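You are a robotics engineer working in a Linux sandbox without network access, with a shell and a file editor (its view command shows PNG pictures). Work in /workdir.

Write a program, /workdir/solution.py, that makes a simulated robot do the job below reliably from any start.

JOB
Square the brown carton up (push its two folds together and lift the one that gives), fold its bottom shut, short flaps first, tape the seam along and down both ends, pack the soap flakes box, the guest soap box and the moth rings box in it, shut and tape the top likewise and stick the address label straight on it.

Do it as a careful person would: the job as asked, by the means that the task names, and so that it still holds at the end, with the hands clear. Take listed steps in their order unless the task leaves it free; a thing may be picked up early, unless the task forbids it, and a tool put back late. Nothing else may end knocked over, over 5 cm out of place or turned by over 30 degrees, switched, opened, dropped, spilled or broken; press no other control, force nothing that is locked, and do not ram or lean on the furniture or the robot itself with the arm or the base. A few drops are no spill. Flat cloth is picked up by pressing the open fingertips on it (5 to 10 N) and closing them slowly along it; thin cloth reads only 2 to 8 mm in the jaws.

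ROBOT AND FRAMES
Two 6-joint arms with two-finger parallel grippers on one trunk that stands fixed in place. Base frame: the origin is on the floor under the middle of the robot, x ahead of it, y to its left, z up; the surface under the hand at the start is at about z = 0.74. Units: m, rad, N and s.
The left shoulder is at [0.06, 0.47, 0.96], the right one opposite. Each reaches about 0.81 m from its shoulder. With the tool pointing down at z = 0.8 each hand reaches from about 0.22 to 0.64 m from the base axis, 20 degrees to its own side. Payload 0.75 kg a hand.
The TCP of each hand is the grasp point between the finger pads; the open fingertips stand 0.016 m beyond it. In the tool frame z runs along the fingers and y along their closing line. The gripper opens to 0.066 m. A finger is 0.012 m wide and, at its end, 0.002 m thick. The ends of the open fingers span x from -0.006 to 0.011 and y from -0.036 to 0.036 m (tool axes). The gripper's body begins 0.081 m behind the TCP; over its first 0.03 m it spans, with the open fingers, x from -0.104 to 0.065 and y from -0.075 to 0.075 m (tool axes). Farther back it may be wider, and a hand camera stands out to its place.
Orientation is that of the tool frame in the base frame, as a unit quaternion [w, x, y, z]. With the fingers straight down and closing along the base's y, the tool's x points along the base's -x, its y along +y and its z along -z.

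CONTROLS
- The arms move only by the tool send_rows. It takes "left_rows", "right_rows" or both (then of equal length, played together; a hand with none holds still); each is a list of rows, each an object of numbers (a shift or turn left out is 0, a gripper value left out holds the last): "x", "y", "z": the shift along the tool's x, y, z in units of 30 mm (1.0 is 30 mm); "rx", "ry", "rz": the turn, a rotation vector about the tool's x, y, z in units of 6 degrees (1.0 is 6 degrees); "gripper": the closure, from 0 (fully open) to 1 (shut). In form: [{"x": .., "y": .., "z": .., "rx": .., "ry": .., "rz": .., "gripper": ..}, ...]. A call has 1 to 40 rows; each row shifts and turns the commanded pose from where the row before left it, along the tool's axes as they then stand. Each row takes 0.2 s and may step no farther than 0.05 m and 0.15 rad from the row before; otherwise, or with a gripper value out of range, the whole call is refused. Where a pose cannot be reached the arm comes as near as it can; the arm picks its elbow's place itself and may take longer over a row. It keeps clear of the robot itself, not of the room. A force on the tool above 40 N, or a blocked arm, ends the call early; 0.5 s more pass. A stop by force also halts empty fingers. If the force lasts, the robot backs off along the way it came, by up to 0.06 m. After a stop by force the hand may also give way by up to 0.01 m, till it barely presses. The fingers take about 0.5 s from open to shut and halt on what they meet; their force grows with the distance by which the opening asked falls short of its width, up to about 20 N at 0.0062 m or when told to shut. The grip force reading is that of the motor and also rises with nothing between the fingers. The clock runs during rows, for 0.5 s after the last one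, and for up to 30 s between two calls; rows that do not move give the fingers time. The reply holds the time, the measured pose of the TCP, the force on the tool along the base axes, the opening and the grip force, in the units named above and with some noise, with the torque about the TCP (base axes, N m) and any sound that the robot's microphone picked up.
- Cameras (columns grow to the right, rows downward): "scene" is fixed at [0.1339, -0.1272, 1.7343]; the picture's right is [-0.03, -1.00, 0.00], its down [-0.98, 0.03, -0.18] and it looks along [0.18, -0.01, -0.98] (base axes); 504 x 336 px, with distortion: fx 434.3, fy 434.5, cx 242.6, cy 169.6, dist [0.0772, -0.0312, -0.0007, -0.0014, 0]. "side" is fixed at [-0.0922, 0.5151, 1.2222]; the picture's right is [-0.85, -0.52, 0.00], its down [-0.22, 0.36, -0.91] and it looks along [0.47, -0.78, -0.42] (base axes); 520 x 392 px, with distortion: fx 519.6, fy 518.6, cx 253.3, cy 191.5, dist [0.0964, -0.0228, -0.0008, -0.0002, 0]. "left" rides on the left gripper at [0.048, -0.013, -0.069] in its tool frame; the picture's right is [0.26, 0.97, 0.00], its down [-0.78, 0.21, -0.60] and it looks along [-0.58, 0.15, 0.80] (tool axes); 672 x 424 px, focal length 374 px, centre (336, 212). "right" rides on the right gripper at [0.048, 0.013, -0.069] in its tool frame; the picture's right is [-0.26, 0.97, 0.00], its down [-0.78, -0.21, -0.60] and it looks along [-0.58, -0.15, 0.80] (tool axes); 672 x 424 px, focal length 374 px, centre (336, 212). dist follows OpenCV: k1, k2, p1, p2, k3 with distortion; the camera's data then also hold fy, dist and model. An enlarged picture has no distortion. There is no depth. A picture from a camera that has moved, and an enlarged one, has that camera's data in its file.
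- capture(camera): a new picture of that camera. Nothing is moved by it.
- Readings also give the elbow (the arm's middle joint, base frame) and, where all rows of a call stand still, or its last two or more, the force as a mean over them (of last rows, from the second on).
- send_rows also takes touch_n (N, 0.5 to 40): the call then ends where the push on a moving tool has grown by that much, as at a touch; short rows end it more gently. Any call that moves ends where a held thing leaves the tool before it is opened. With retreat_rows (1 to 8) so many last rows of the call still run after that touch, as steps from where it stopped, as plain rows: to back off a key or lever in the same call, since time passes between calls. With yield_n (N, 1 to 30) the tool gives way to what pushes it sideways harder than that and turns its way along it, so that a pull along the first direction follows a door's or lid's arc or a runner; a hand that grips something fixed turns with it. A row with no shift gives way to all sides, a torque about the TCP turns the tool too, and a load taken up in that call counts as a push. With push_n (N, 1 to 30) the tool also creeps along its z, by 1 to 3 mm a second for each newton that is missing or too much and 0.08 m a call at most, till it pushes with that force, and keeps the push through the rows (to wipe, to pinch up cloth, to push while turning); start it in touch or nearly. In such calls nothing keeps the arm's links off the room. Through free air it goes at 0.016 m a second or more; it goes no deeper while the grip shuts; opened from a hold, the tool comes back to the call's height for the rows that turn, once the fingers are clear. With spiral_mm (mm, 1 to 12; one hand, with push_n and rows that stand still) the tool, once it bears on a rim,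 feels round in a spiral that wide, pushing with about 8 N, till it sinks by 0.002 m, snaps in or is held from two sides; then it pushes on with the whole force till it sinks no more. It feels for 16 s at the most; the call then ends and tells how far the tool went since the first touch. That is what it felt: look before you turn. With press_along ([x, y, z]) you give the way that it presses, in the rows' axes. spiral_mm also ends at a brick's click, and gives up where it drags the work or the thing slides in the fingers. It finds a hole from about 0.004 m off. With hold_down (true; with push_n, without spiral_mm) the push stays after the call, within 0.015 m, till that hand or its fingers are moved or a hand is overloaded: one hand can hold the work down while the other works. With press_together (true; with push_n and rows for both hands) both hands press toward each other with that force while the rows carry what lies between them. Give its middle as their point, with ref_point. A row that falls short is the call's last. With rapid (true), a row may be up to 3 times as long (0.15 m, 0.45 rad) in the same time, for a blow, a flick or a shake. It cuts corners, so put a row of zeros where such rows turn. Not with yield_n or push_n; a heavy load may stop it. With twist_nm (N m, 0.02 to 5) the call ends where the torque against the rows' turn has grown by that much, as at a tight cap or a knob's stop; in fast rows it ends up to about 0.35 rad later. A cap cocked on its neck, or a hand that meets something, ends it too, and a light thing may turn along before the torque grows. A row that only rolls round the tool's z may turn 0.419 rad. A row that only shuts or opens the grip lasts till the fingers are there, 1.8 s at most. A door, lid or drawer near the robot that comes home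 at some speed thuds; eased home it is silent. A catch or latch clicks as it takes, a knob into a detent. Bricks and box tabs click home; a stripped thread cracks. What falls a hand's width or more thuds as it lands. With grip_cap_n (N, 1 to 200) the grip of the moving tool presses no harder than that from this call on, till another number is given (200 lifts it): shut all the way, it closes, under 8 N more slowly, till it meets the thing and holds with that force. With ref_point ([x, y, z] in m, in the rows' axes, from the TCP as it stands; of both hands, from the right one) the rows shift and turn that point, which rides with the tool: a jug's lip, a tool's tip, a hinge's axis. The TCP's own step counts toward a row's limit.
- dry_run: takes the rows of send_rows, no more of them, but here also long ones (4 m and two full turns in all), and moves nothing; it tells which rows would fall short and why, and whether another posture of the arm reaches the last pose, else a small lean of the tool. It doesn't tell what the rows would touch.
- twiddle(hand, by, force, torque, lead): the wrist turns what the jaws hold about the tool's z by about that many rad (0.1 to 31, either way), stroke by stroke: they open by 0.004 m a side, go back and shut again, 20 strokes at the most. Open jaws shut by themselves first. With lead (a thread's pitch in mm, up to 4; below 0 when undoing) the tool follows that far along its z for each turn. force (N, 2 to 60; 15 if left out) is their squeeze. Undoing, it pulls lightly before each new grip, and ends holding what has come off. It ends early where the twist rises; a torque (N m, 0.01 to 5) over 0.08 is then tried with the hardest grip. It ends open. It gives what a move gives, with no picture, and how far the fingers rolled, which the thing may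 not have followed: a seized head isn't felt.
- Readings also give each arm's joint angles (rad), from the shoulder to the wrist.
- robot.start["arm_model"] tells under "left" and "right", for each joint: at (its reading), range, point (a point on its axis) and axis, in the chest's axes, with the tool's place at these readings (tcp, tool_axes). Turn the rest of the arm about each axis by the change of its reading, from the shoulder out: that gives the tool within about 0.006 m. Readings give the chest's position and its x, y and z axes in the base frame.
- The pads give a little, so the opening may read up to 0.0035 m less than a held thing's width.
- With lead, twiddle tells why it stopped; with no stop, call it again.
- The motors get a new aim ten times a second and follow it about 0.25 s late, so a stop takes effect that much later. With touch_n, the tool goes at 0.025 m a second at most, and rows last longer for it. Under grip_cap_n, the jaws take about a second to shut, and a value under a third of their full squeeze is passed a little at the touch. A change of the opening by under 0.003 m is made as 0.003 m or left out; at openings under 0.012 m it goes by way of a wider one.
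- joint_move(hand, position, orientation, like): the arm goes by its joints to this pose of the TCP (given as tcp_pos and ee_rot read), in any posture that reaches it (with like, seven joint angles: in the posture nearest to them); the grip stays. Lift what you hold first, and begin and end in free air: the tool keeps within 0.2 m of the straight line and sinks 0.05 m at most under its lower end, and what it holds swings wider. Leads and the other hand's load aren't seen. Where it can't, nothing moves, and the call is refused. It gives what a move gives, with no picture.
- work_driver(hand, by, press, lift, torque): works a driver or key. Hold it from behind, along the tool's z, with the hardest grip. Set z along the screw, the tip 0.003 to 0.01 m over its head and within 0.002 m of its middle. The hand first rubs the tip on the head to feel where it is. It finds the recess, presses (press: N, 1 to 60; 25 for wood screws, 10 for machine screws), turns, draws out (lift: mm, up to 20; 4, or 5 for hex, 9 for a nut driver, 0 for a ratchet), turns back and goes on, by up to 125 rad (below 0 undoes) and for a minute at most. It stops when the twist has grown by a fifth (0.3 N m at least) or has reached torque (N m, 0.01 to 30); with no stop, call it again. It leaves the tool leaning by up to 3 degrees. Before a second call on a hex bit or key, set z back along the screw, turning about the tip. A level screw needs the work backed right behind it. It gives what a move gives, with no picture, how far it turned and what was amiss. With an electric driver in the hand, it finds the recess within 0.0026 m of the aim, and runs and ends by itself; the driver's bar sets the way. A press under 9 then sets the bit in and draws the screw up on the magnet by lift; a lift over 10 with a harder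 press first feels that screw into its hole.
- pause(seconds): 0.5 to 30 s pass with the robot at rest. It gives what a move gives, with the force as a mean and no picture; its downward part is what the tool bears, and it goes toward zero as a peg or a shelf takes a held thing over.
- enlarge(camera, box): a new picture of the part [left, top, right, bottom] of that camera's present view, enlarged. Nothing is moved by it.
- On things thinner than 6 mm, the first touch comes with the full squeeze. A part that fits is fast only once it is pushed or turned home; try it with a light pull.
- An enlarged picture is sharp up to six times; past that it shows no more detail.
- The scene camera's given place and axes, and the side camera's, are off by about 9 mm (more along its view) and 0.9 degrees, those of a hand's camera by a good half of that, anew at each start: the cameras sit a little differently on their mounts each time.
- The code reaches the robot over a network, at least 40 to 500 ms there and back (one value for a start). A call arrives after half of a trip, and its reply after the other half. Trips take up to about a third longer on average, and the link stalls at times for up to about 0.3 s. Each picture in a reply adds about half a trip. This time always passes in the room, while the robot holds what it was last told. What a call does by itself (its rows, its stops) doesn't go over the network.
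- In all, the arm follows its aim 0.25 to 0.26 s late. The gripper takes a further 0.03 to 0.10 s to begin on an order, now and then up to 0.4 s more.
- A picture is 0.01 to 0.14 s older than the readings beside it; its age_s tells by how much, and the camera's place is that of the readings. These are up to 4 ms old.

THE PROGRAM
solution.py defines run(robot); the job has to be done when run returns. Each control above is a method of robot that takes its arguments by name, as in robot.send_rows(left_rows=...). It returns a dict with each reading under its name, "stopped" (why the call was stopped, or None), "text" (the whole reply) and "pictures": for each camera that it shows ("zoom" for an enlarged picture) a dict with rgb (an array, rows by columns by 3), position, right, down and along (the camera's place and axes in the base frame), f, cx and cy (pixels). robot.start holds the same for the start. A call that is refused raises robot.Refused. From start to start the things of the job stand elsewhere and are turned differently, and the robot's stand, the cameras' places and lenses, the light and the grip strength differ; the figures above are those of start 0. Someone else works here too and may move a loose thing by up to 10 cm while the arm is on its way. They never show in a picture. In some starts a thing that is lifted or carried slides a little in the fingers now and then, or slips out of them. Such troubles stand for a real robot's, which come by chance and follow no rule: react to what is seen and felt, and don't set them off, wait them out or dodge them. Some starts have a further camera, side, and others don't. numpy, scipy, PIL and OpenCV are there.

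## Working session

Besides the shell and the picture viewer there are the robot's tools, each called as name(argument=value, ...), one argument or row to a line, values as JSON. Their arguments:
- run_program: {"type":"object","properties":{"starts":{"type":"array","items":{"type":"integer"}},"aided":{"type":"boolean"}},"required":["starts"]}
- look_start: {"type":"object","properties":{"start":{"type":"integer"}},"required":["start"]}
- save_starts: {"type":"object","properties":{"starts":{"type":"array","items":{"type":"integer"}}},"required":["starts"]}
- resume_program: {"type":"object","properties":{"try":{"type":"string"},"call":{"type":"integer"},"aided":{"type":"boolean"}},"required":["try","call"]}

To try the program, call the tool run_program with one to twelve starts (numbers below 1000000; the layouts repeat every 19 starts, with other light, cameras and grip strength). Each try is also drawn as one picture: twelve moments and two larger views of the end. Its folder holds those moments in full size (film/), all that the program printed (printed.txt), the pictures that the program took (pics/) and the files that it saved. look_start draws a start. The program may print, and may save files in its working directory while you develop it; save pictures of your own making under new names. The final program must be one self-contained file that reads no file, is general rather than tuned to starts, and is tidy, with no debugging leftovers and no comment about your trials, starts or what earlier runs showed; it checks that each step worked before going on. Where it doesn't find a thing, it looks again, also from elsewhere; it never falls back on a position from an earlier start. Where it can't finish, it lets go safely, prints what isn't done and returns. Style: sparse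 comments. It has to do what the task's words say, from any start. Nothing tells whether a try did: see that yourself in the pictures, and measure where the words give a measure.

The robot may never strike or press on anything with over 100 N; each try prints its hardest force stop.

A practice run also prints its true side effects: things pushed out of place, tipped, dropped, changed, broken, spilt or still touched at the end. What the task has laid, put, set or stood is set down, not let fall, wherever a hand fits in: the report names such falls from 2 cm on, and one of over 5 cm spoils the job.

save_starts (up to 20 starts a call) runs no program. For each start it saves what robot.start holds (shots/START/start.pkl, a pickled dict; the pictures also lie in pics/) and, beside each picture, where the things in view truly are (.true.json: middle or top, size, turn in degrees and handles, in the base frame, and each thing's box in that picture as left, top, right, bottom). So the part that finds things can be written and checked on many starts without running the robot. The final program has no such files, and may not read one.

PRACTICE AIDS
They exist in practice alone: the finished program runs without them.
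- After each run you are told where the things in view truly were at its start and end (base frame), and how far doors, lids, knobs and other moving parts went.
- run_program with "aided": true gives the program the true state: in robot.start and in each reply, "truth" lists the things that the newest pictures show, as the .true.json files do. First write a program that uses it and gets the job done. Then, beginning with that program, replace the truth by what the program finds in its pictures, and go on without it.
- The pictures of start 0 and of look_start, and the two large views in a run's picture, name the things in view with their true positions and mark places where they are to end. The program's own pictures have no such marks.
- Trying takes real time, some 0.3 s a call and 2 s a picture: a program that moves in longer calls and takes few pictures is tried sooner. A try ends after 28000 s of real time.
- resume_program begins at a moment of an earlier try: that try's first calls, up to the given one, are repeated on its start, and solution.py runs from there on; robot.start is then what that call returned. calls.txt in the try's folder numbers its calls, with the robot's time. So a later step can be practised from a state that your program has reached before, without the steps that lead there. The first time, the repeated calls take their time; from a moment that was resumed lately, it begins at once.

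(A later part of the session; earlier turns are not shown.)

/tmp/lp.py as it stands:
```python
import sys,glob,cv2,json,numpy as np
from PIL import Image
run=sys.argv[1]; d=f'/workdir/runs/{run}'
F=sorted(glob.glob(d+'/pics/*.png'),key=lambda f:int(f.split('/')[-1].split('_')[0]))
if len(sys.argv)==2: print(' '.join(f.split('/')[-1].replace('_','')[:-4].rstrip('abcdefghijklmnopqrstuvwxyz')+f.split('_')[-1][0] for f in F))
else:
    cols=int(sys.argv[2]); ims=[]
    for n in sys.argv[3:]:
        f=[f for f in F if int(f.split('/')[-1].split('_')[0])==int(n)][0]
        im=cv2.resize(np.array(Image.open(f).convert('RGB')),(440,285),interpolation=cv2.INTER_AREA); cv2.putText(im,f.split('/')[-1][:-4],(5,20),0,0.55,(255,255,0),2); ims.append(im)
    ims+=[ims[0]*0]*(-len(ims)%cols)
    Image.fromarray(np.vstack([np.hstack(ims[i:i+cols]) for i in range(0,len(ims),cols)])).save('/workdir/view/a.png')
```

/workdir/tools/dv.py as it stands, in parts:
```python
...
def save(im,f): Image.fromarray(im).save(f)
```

View /workdir/view/b.png

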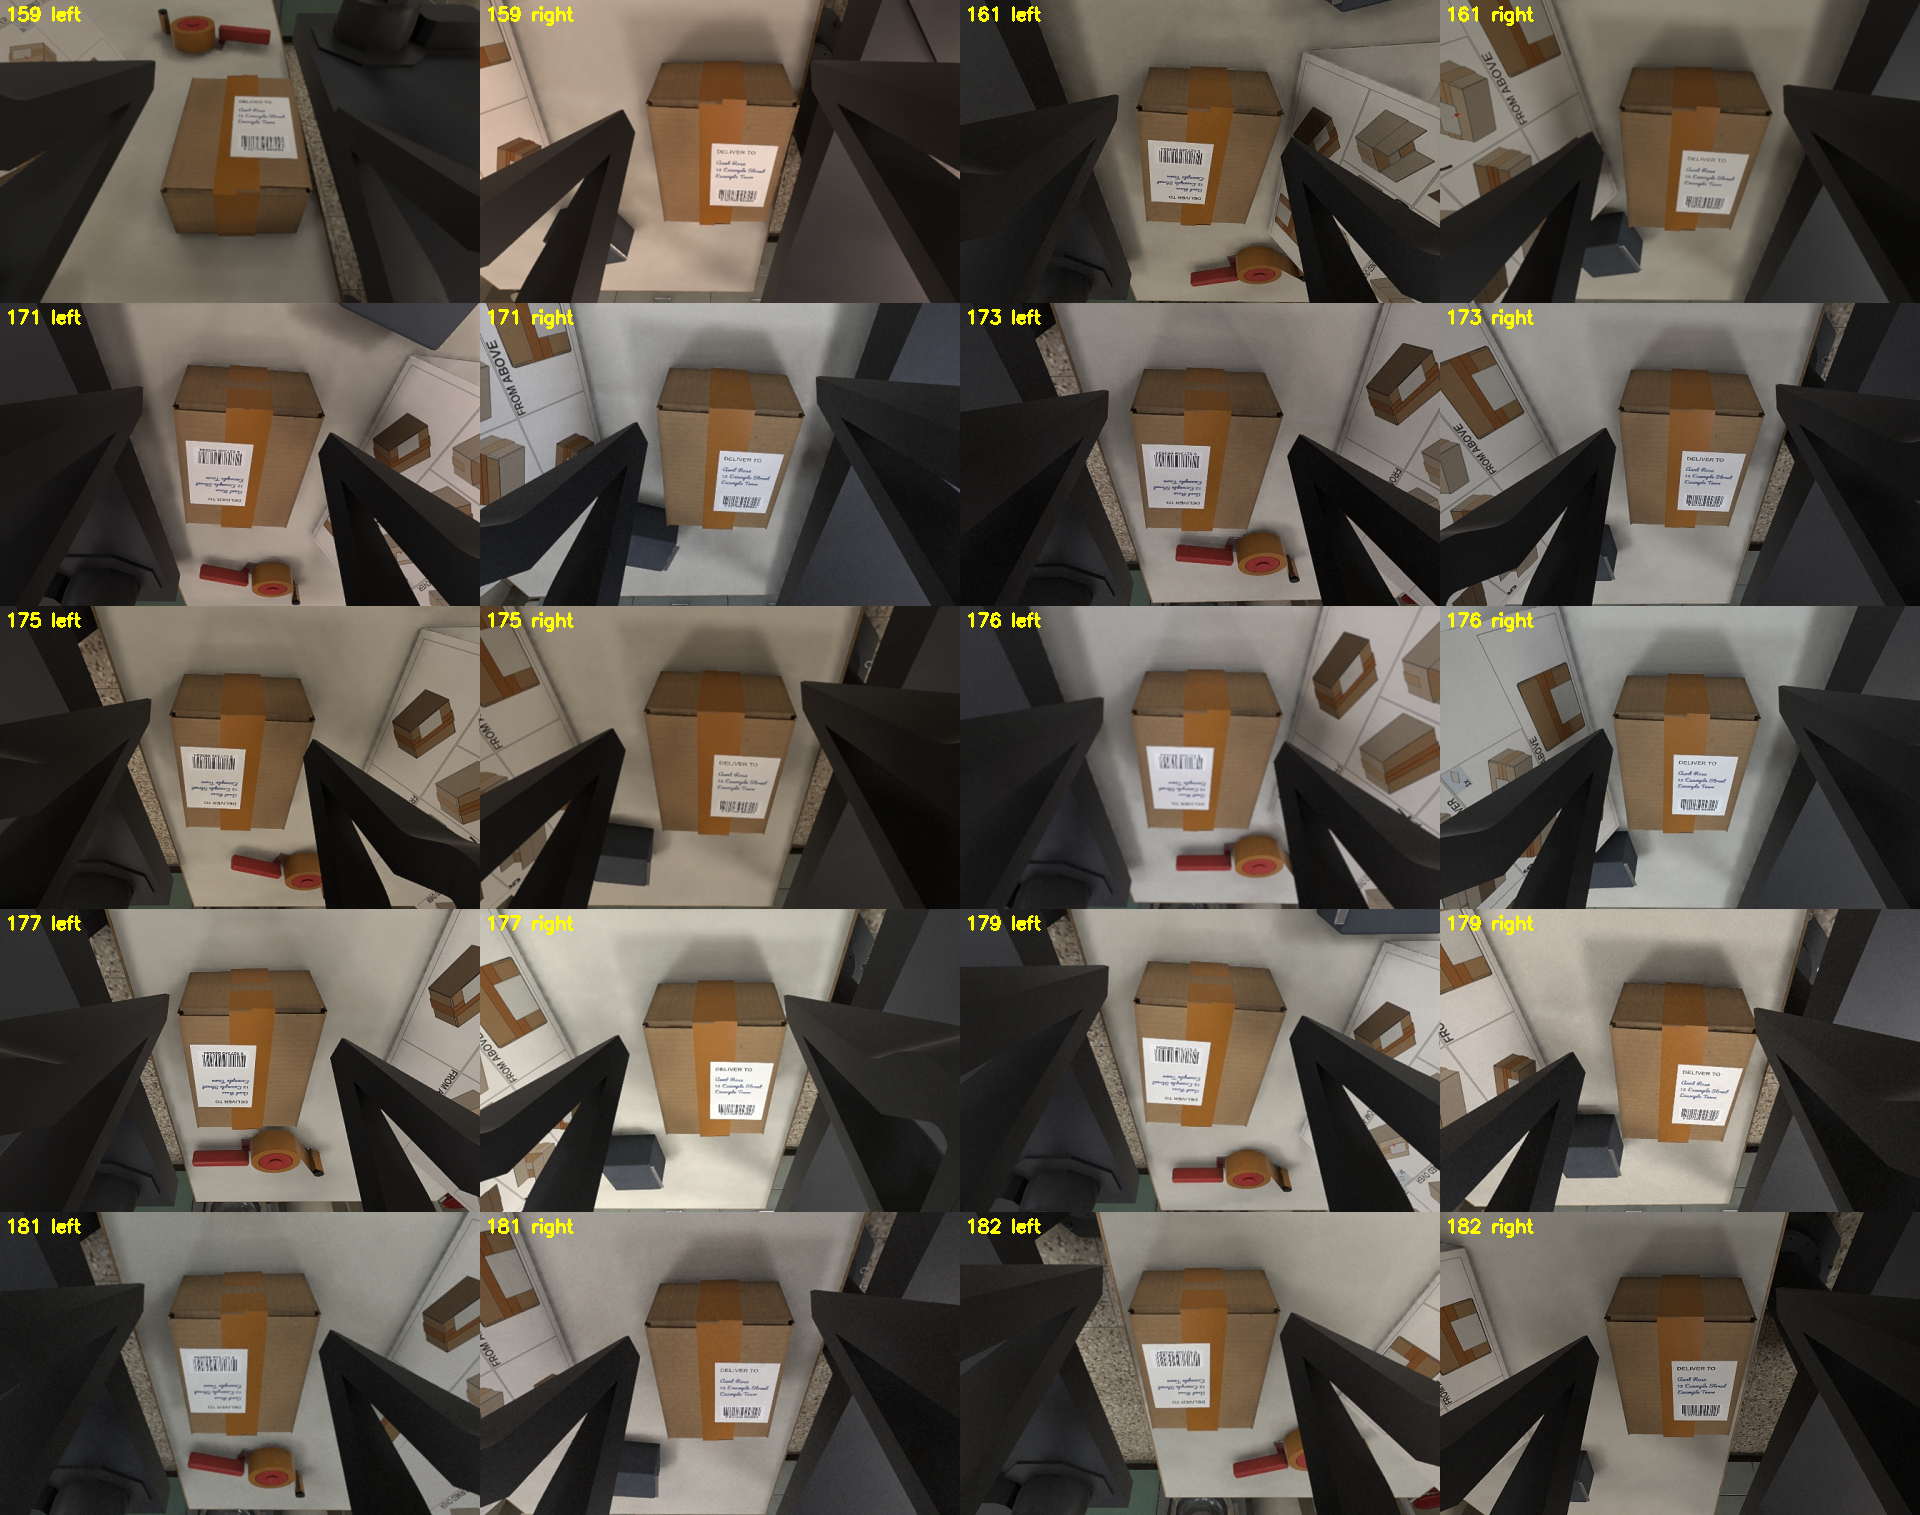

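View /workdir/view/a.png

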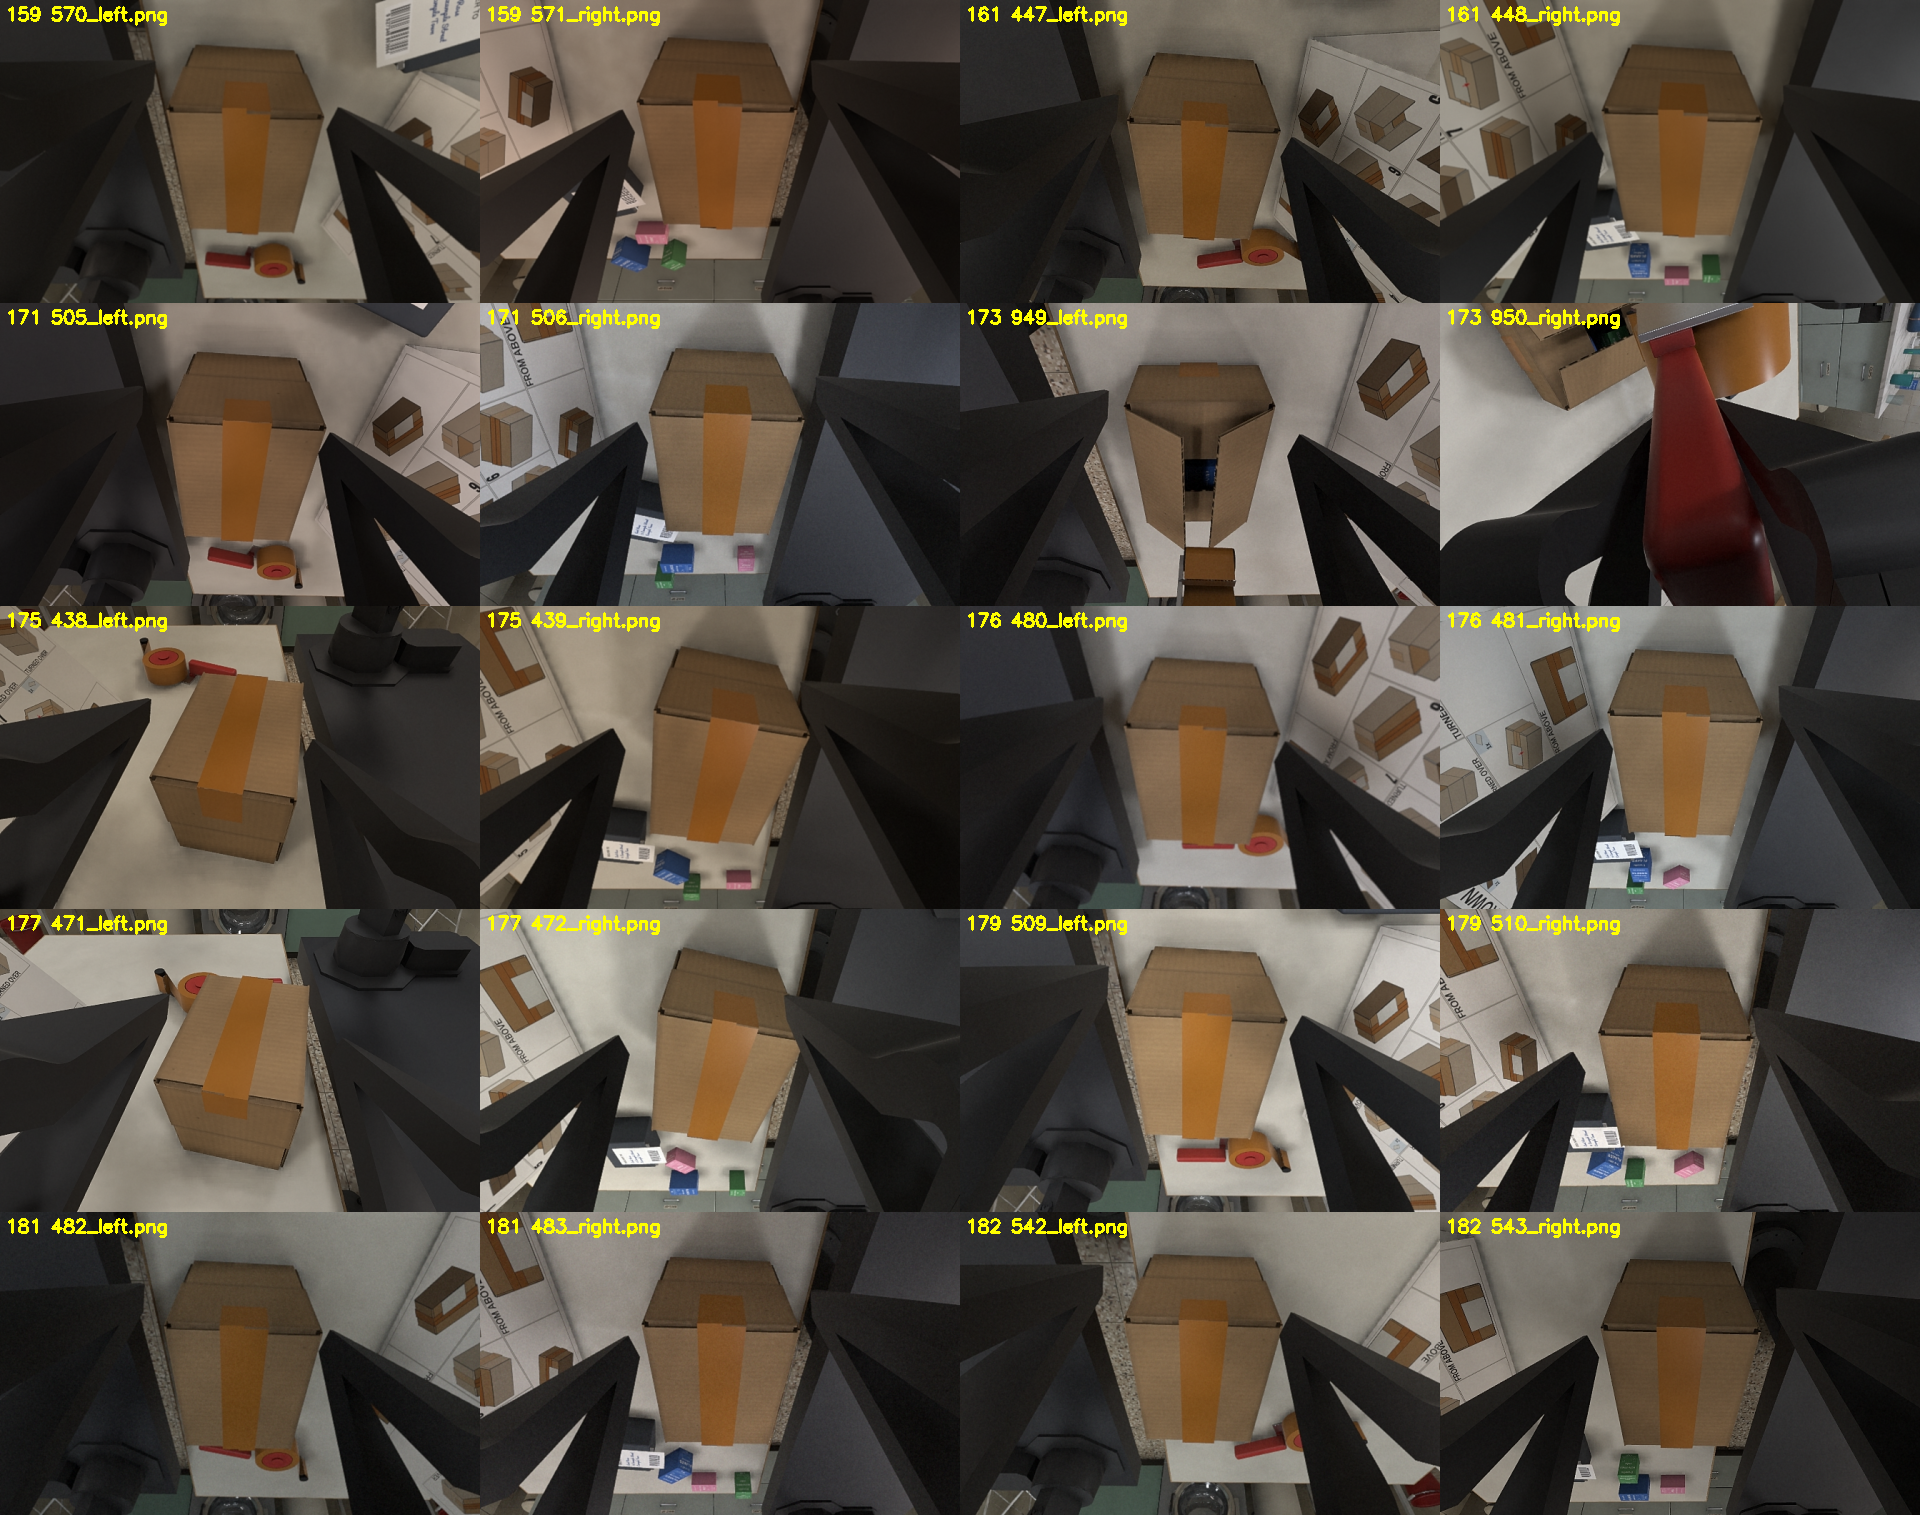

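```bash
cd /workdir && for s in 173 159; do python /tmp/lp.py 137_start$s | tr ' ' '\n' | awk '{n=$0+0; if(n>=340&&n<=660) printf "%s ",$0}'; echo; done
```

```text
346z 347l 348r 358z 363z 364l 365r 370z 371l 372r 382z 383l 384r 388z 389l 390r 393z 394l 395r 403z 404r 409z 410l 414z 415l 432z 433l 434r 441z 443z 445z 447z 448l 450z 454z 458z 459l 463z 464l 465r 469z 470l 474z 475l 493z 494l 495r 500z 502z 504z 507z 508l 510z 514z 517z 518l 522z 523l 524r 528z 529l 533z 534l 550z 551l 552r 556z 557l 558r 563z 564l 577z 578l 579r 583z 584l 585r 594z 595l 596r 600z 601l 602r 610z 611l 612r 626z 636z 637l 638r 645z 646l 647r 651z 652l 653r 659z 660l 
346z 347r 354z 355l 356r 361z 362l 363r 372z 373r 387z 388l 389r 396z 397l 398r 408z 413z 414l 415r 420z 421l 422r 432z 433l 434r 438z 439r 442z 443r 452z 454z 456z 457r 459z 460l 462z 464z 465l 469z 475z 476l 477r 480z 481r 484z 485r 494z 495l 496r 500z 501l 505z 506l 521z 522l 526z 527l 528r 532z 533l 547z 548l 549r 553z 554l 555r 564z 565r 569z 570l 571r 579z 580l 581r 593z 603z 604l 605r 611z 612l 613r 617z 618l 619r 626z 627l 628r 630z 631l 632r 637z 638l 641z 642l 656z 658z 
```

```bash
cd /workdir && python /tmp/lp.py 137_start173 4 414 432 493 550 577 600 601 602 && cp view/a.png view/b.png && python /tmp/lp.py 137_start159 4 432 438 442 452 454 456 469 475 480 484 494 521 && python -c "
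from PIL import Image; import numpy as np
Image.fromarray(np.vstack([np.array(Image.open('view/b.png')),np.array(Image.open('view/a.png'))])).save('view/a.png')"
```

```text
(no output)
```

View /workdir/view/a.png

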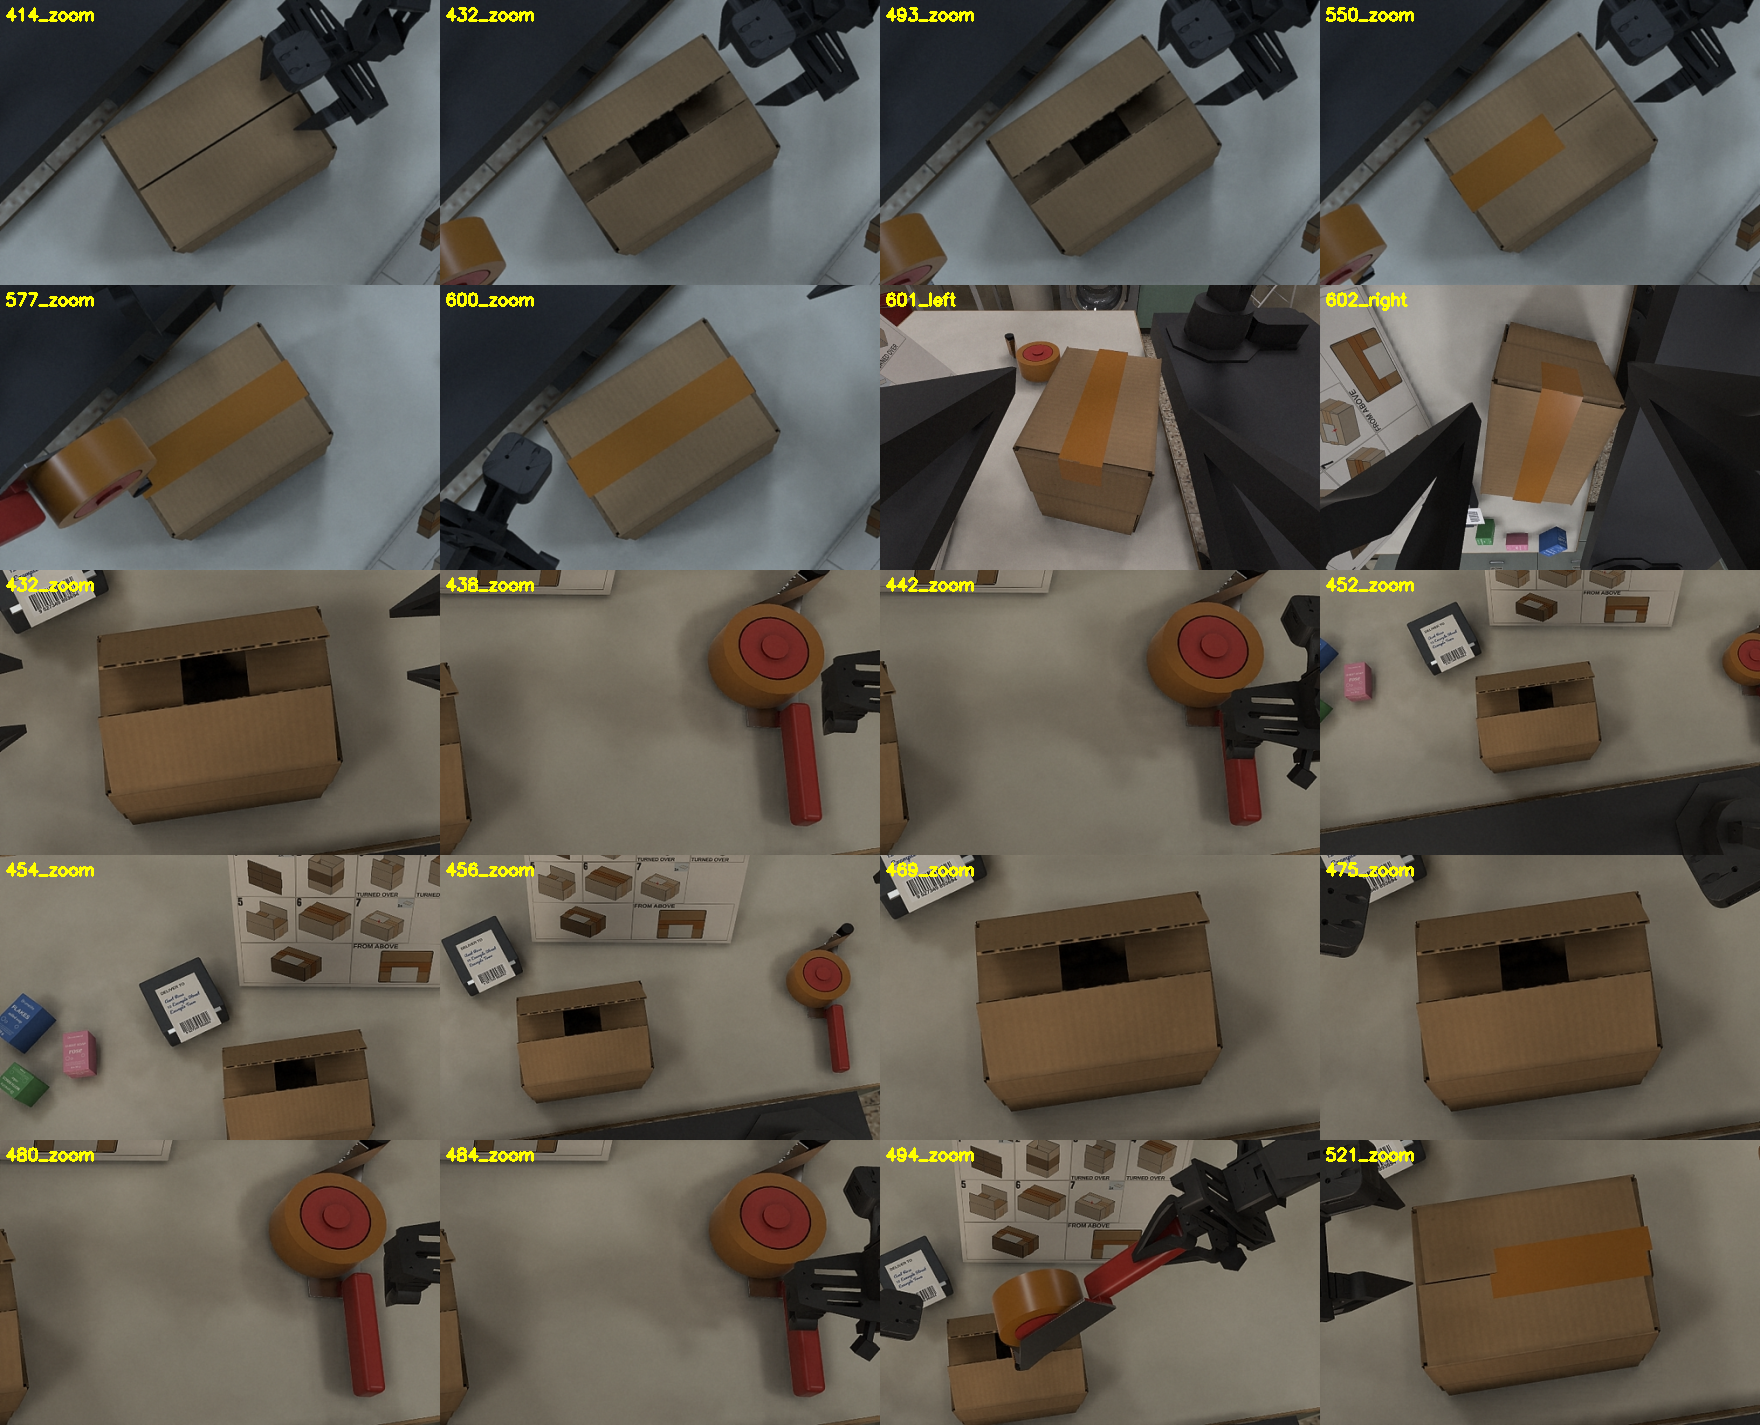

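```bash
cd /workdir && cmp solution.py runs/137_start182/solution.py && cmp solution.py keep/final_137.py && echo "tested file is in place" && grep -c -E "open\(|pickle|truth" solution.py; awk '$1>=414 && $1<=432' runs/137_start159/calls.txt | sed 's/ s send_rows/ R/g; s/ s pause/ P/g; s/ s enlarge/ E/g; s/ s capture/ C/g' | tr '\n' ';'
```

```text
tested file is in place
0
414 675.6 P;415 675.6 E;416 675.8 C;417 676.9 P;418 677.0 E;419 678.1 P;420 678.2 E;421 678.3 C;422 679.5 R;423 680.7 R;424 681.8 P;425 681.9 E;426 686.6 R;427 687.8 R;428 692.5 R;429 693.6 P;430 693.7 E;431 693.8 C;432 693.9 C;
```

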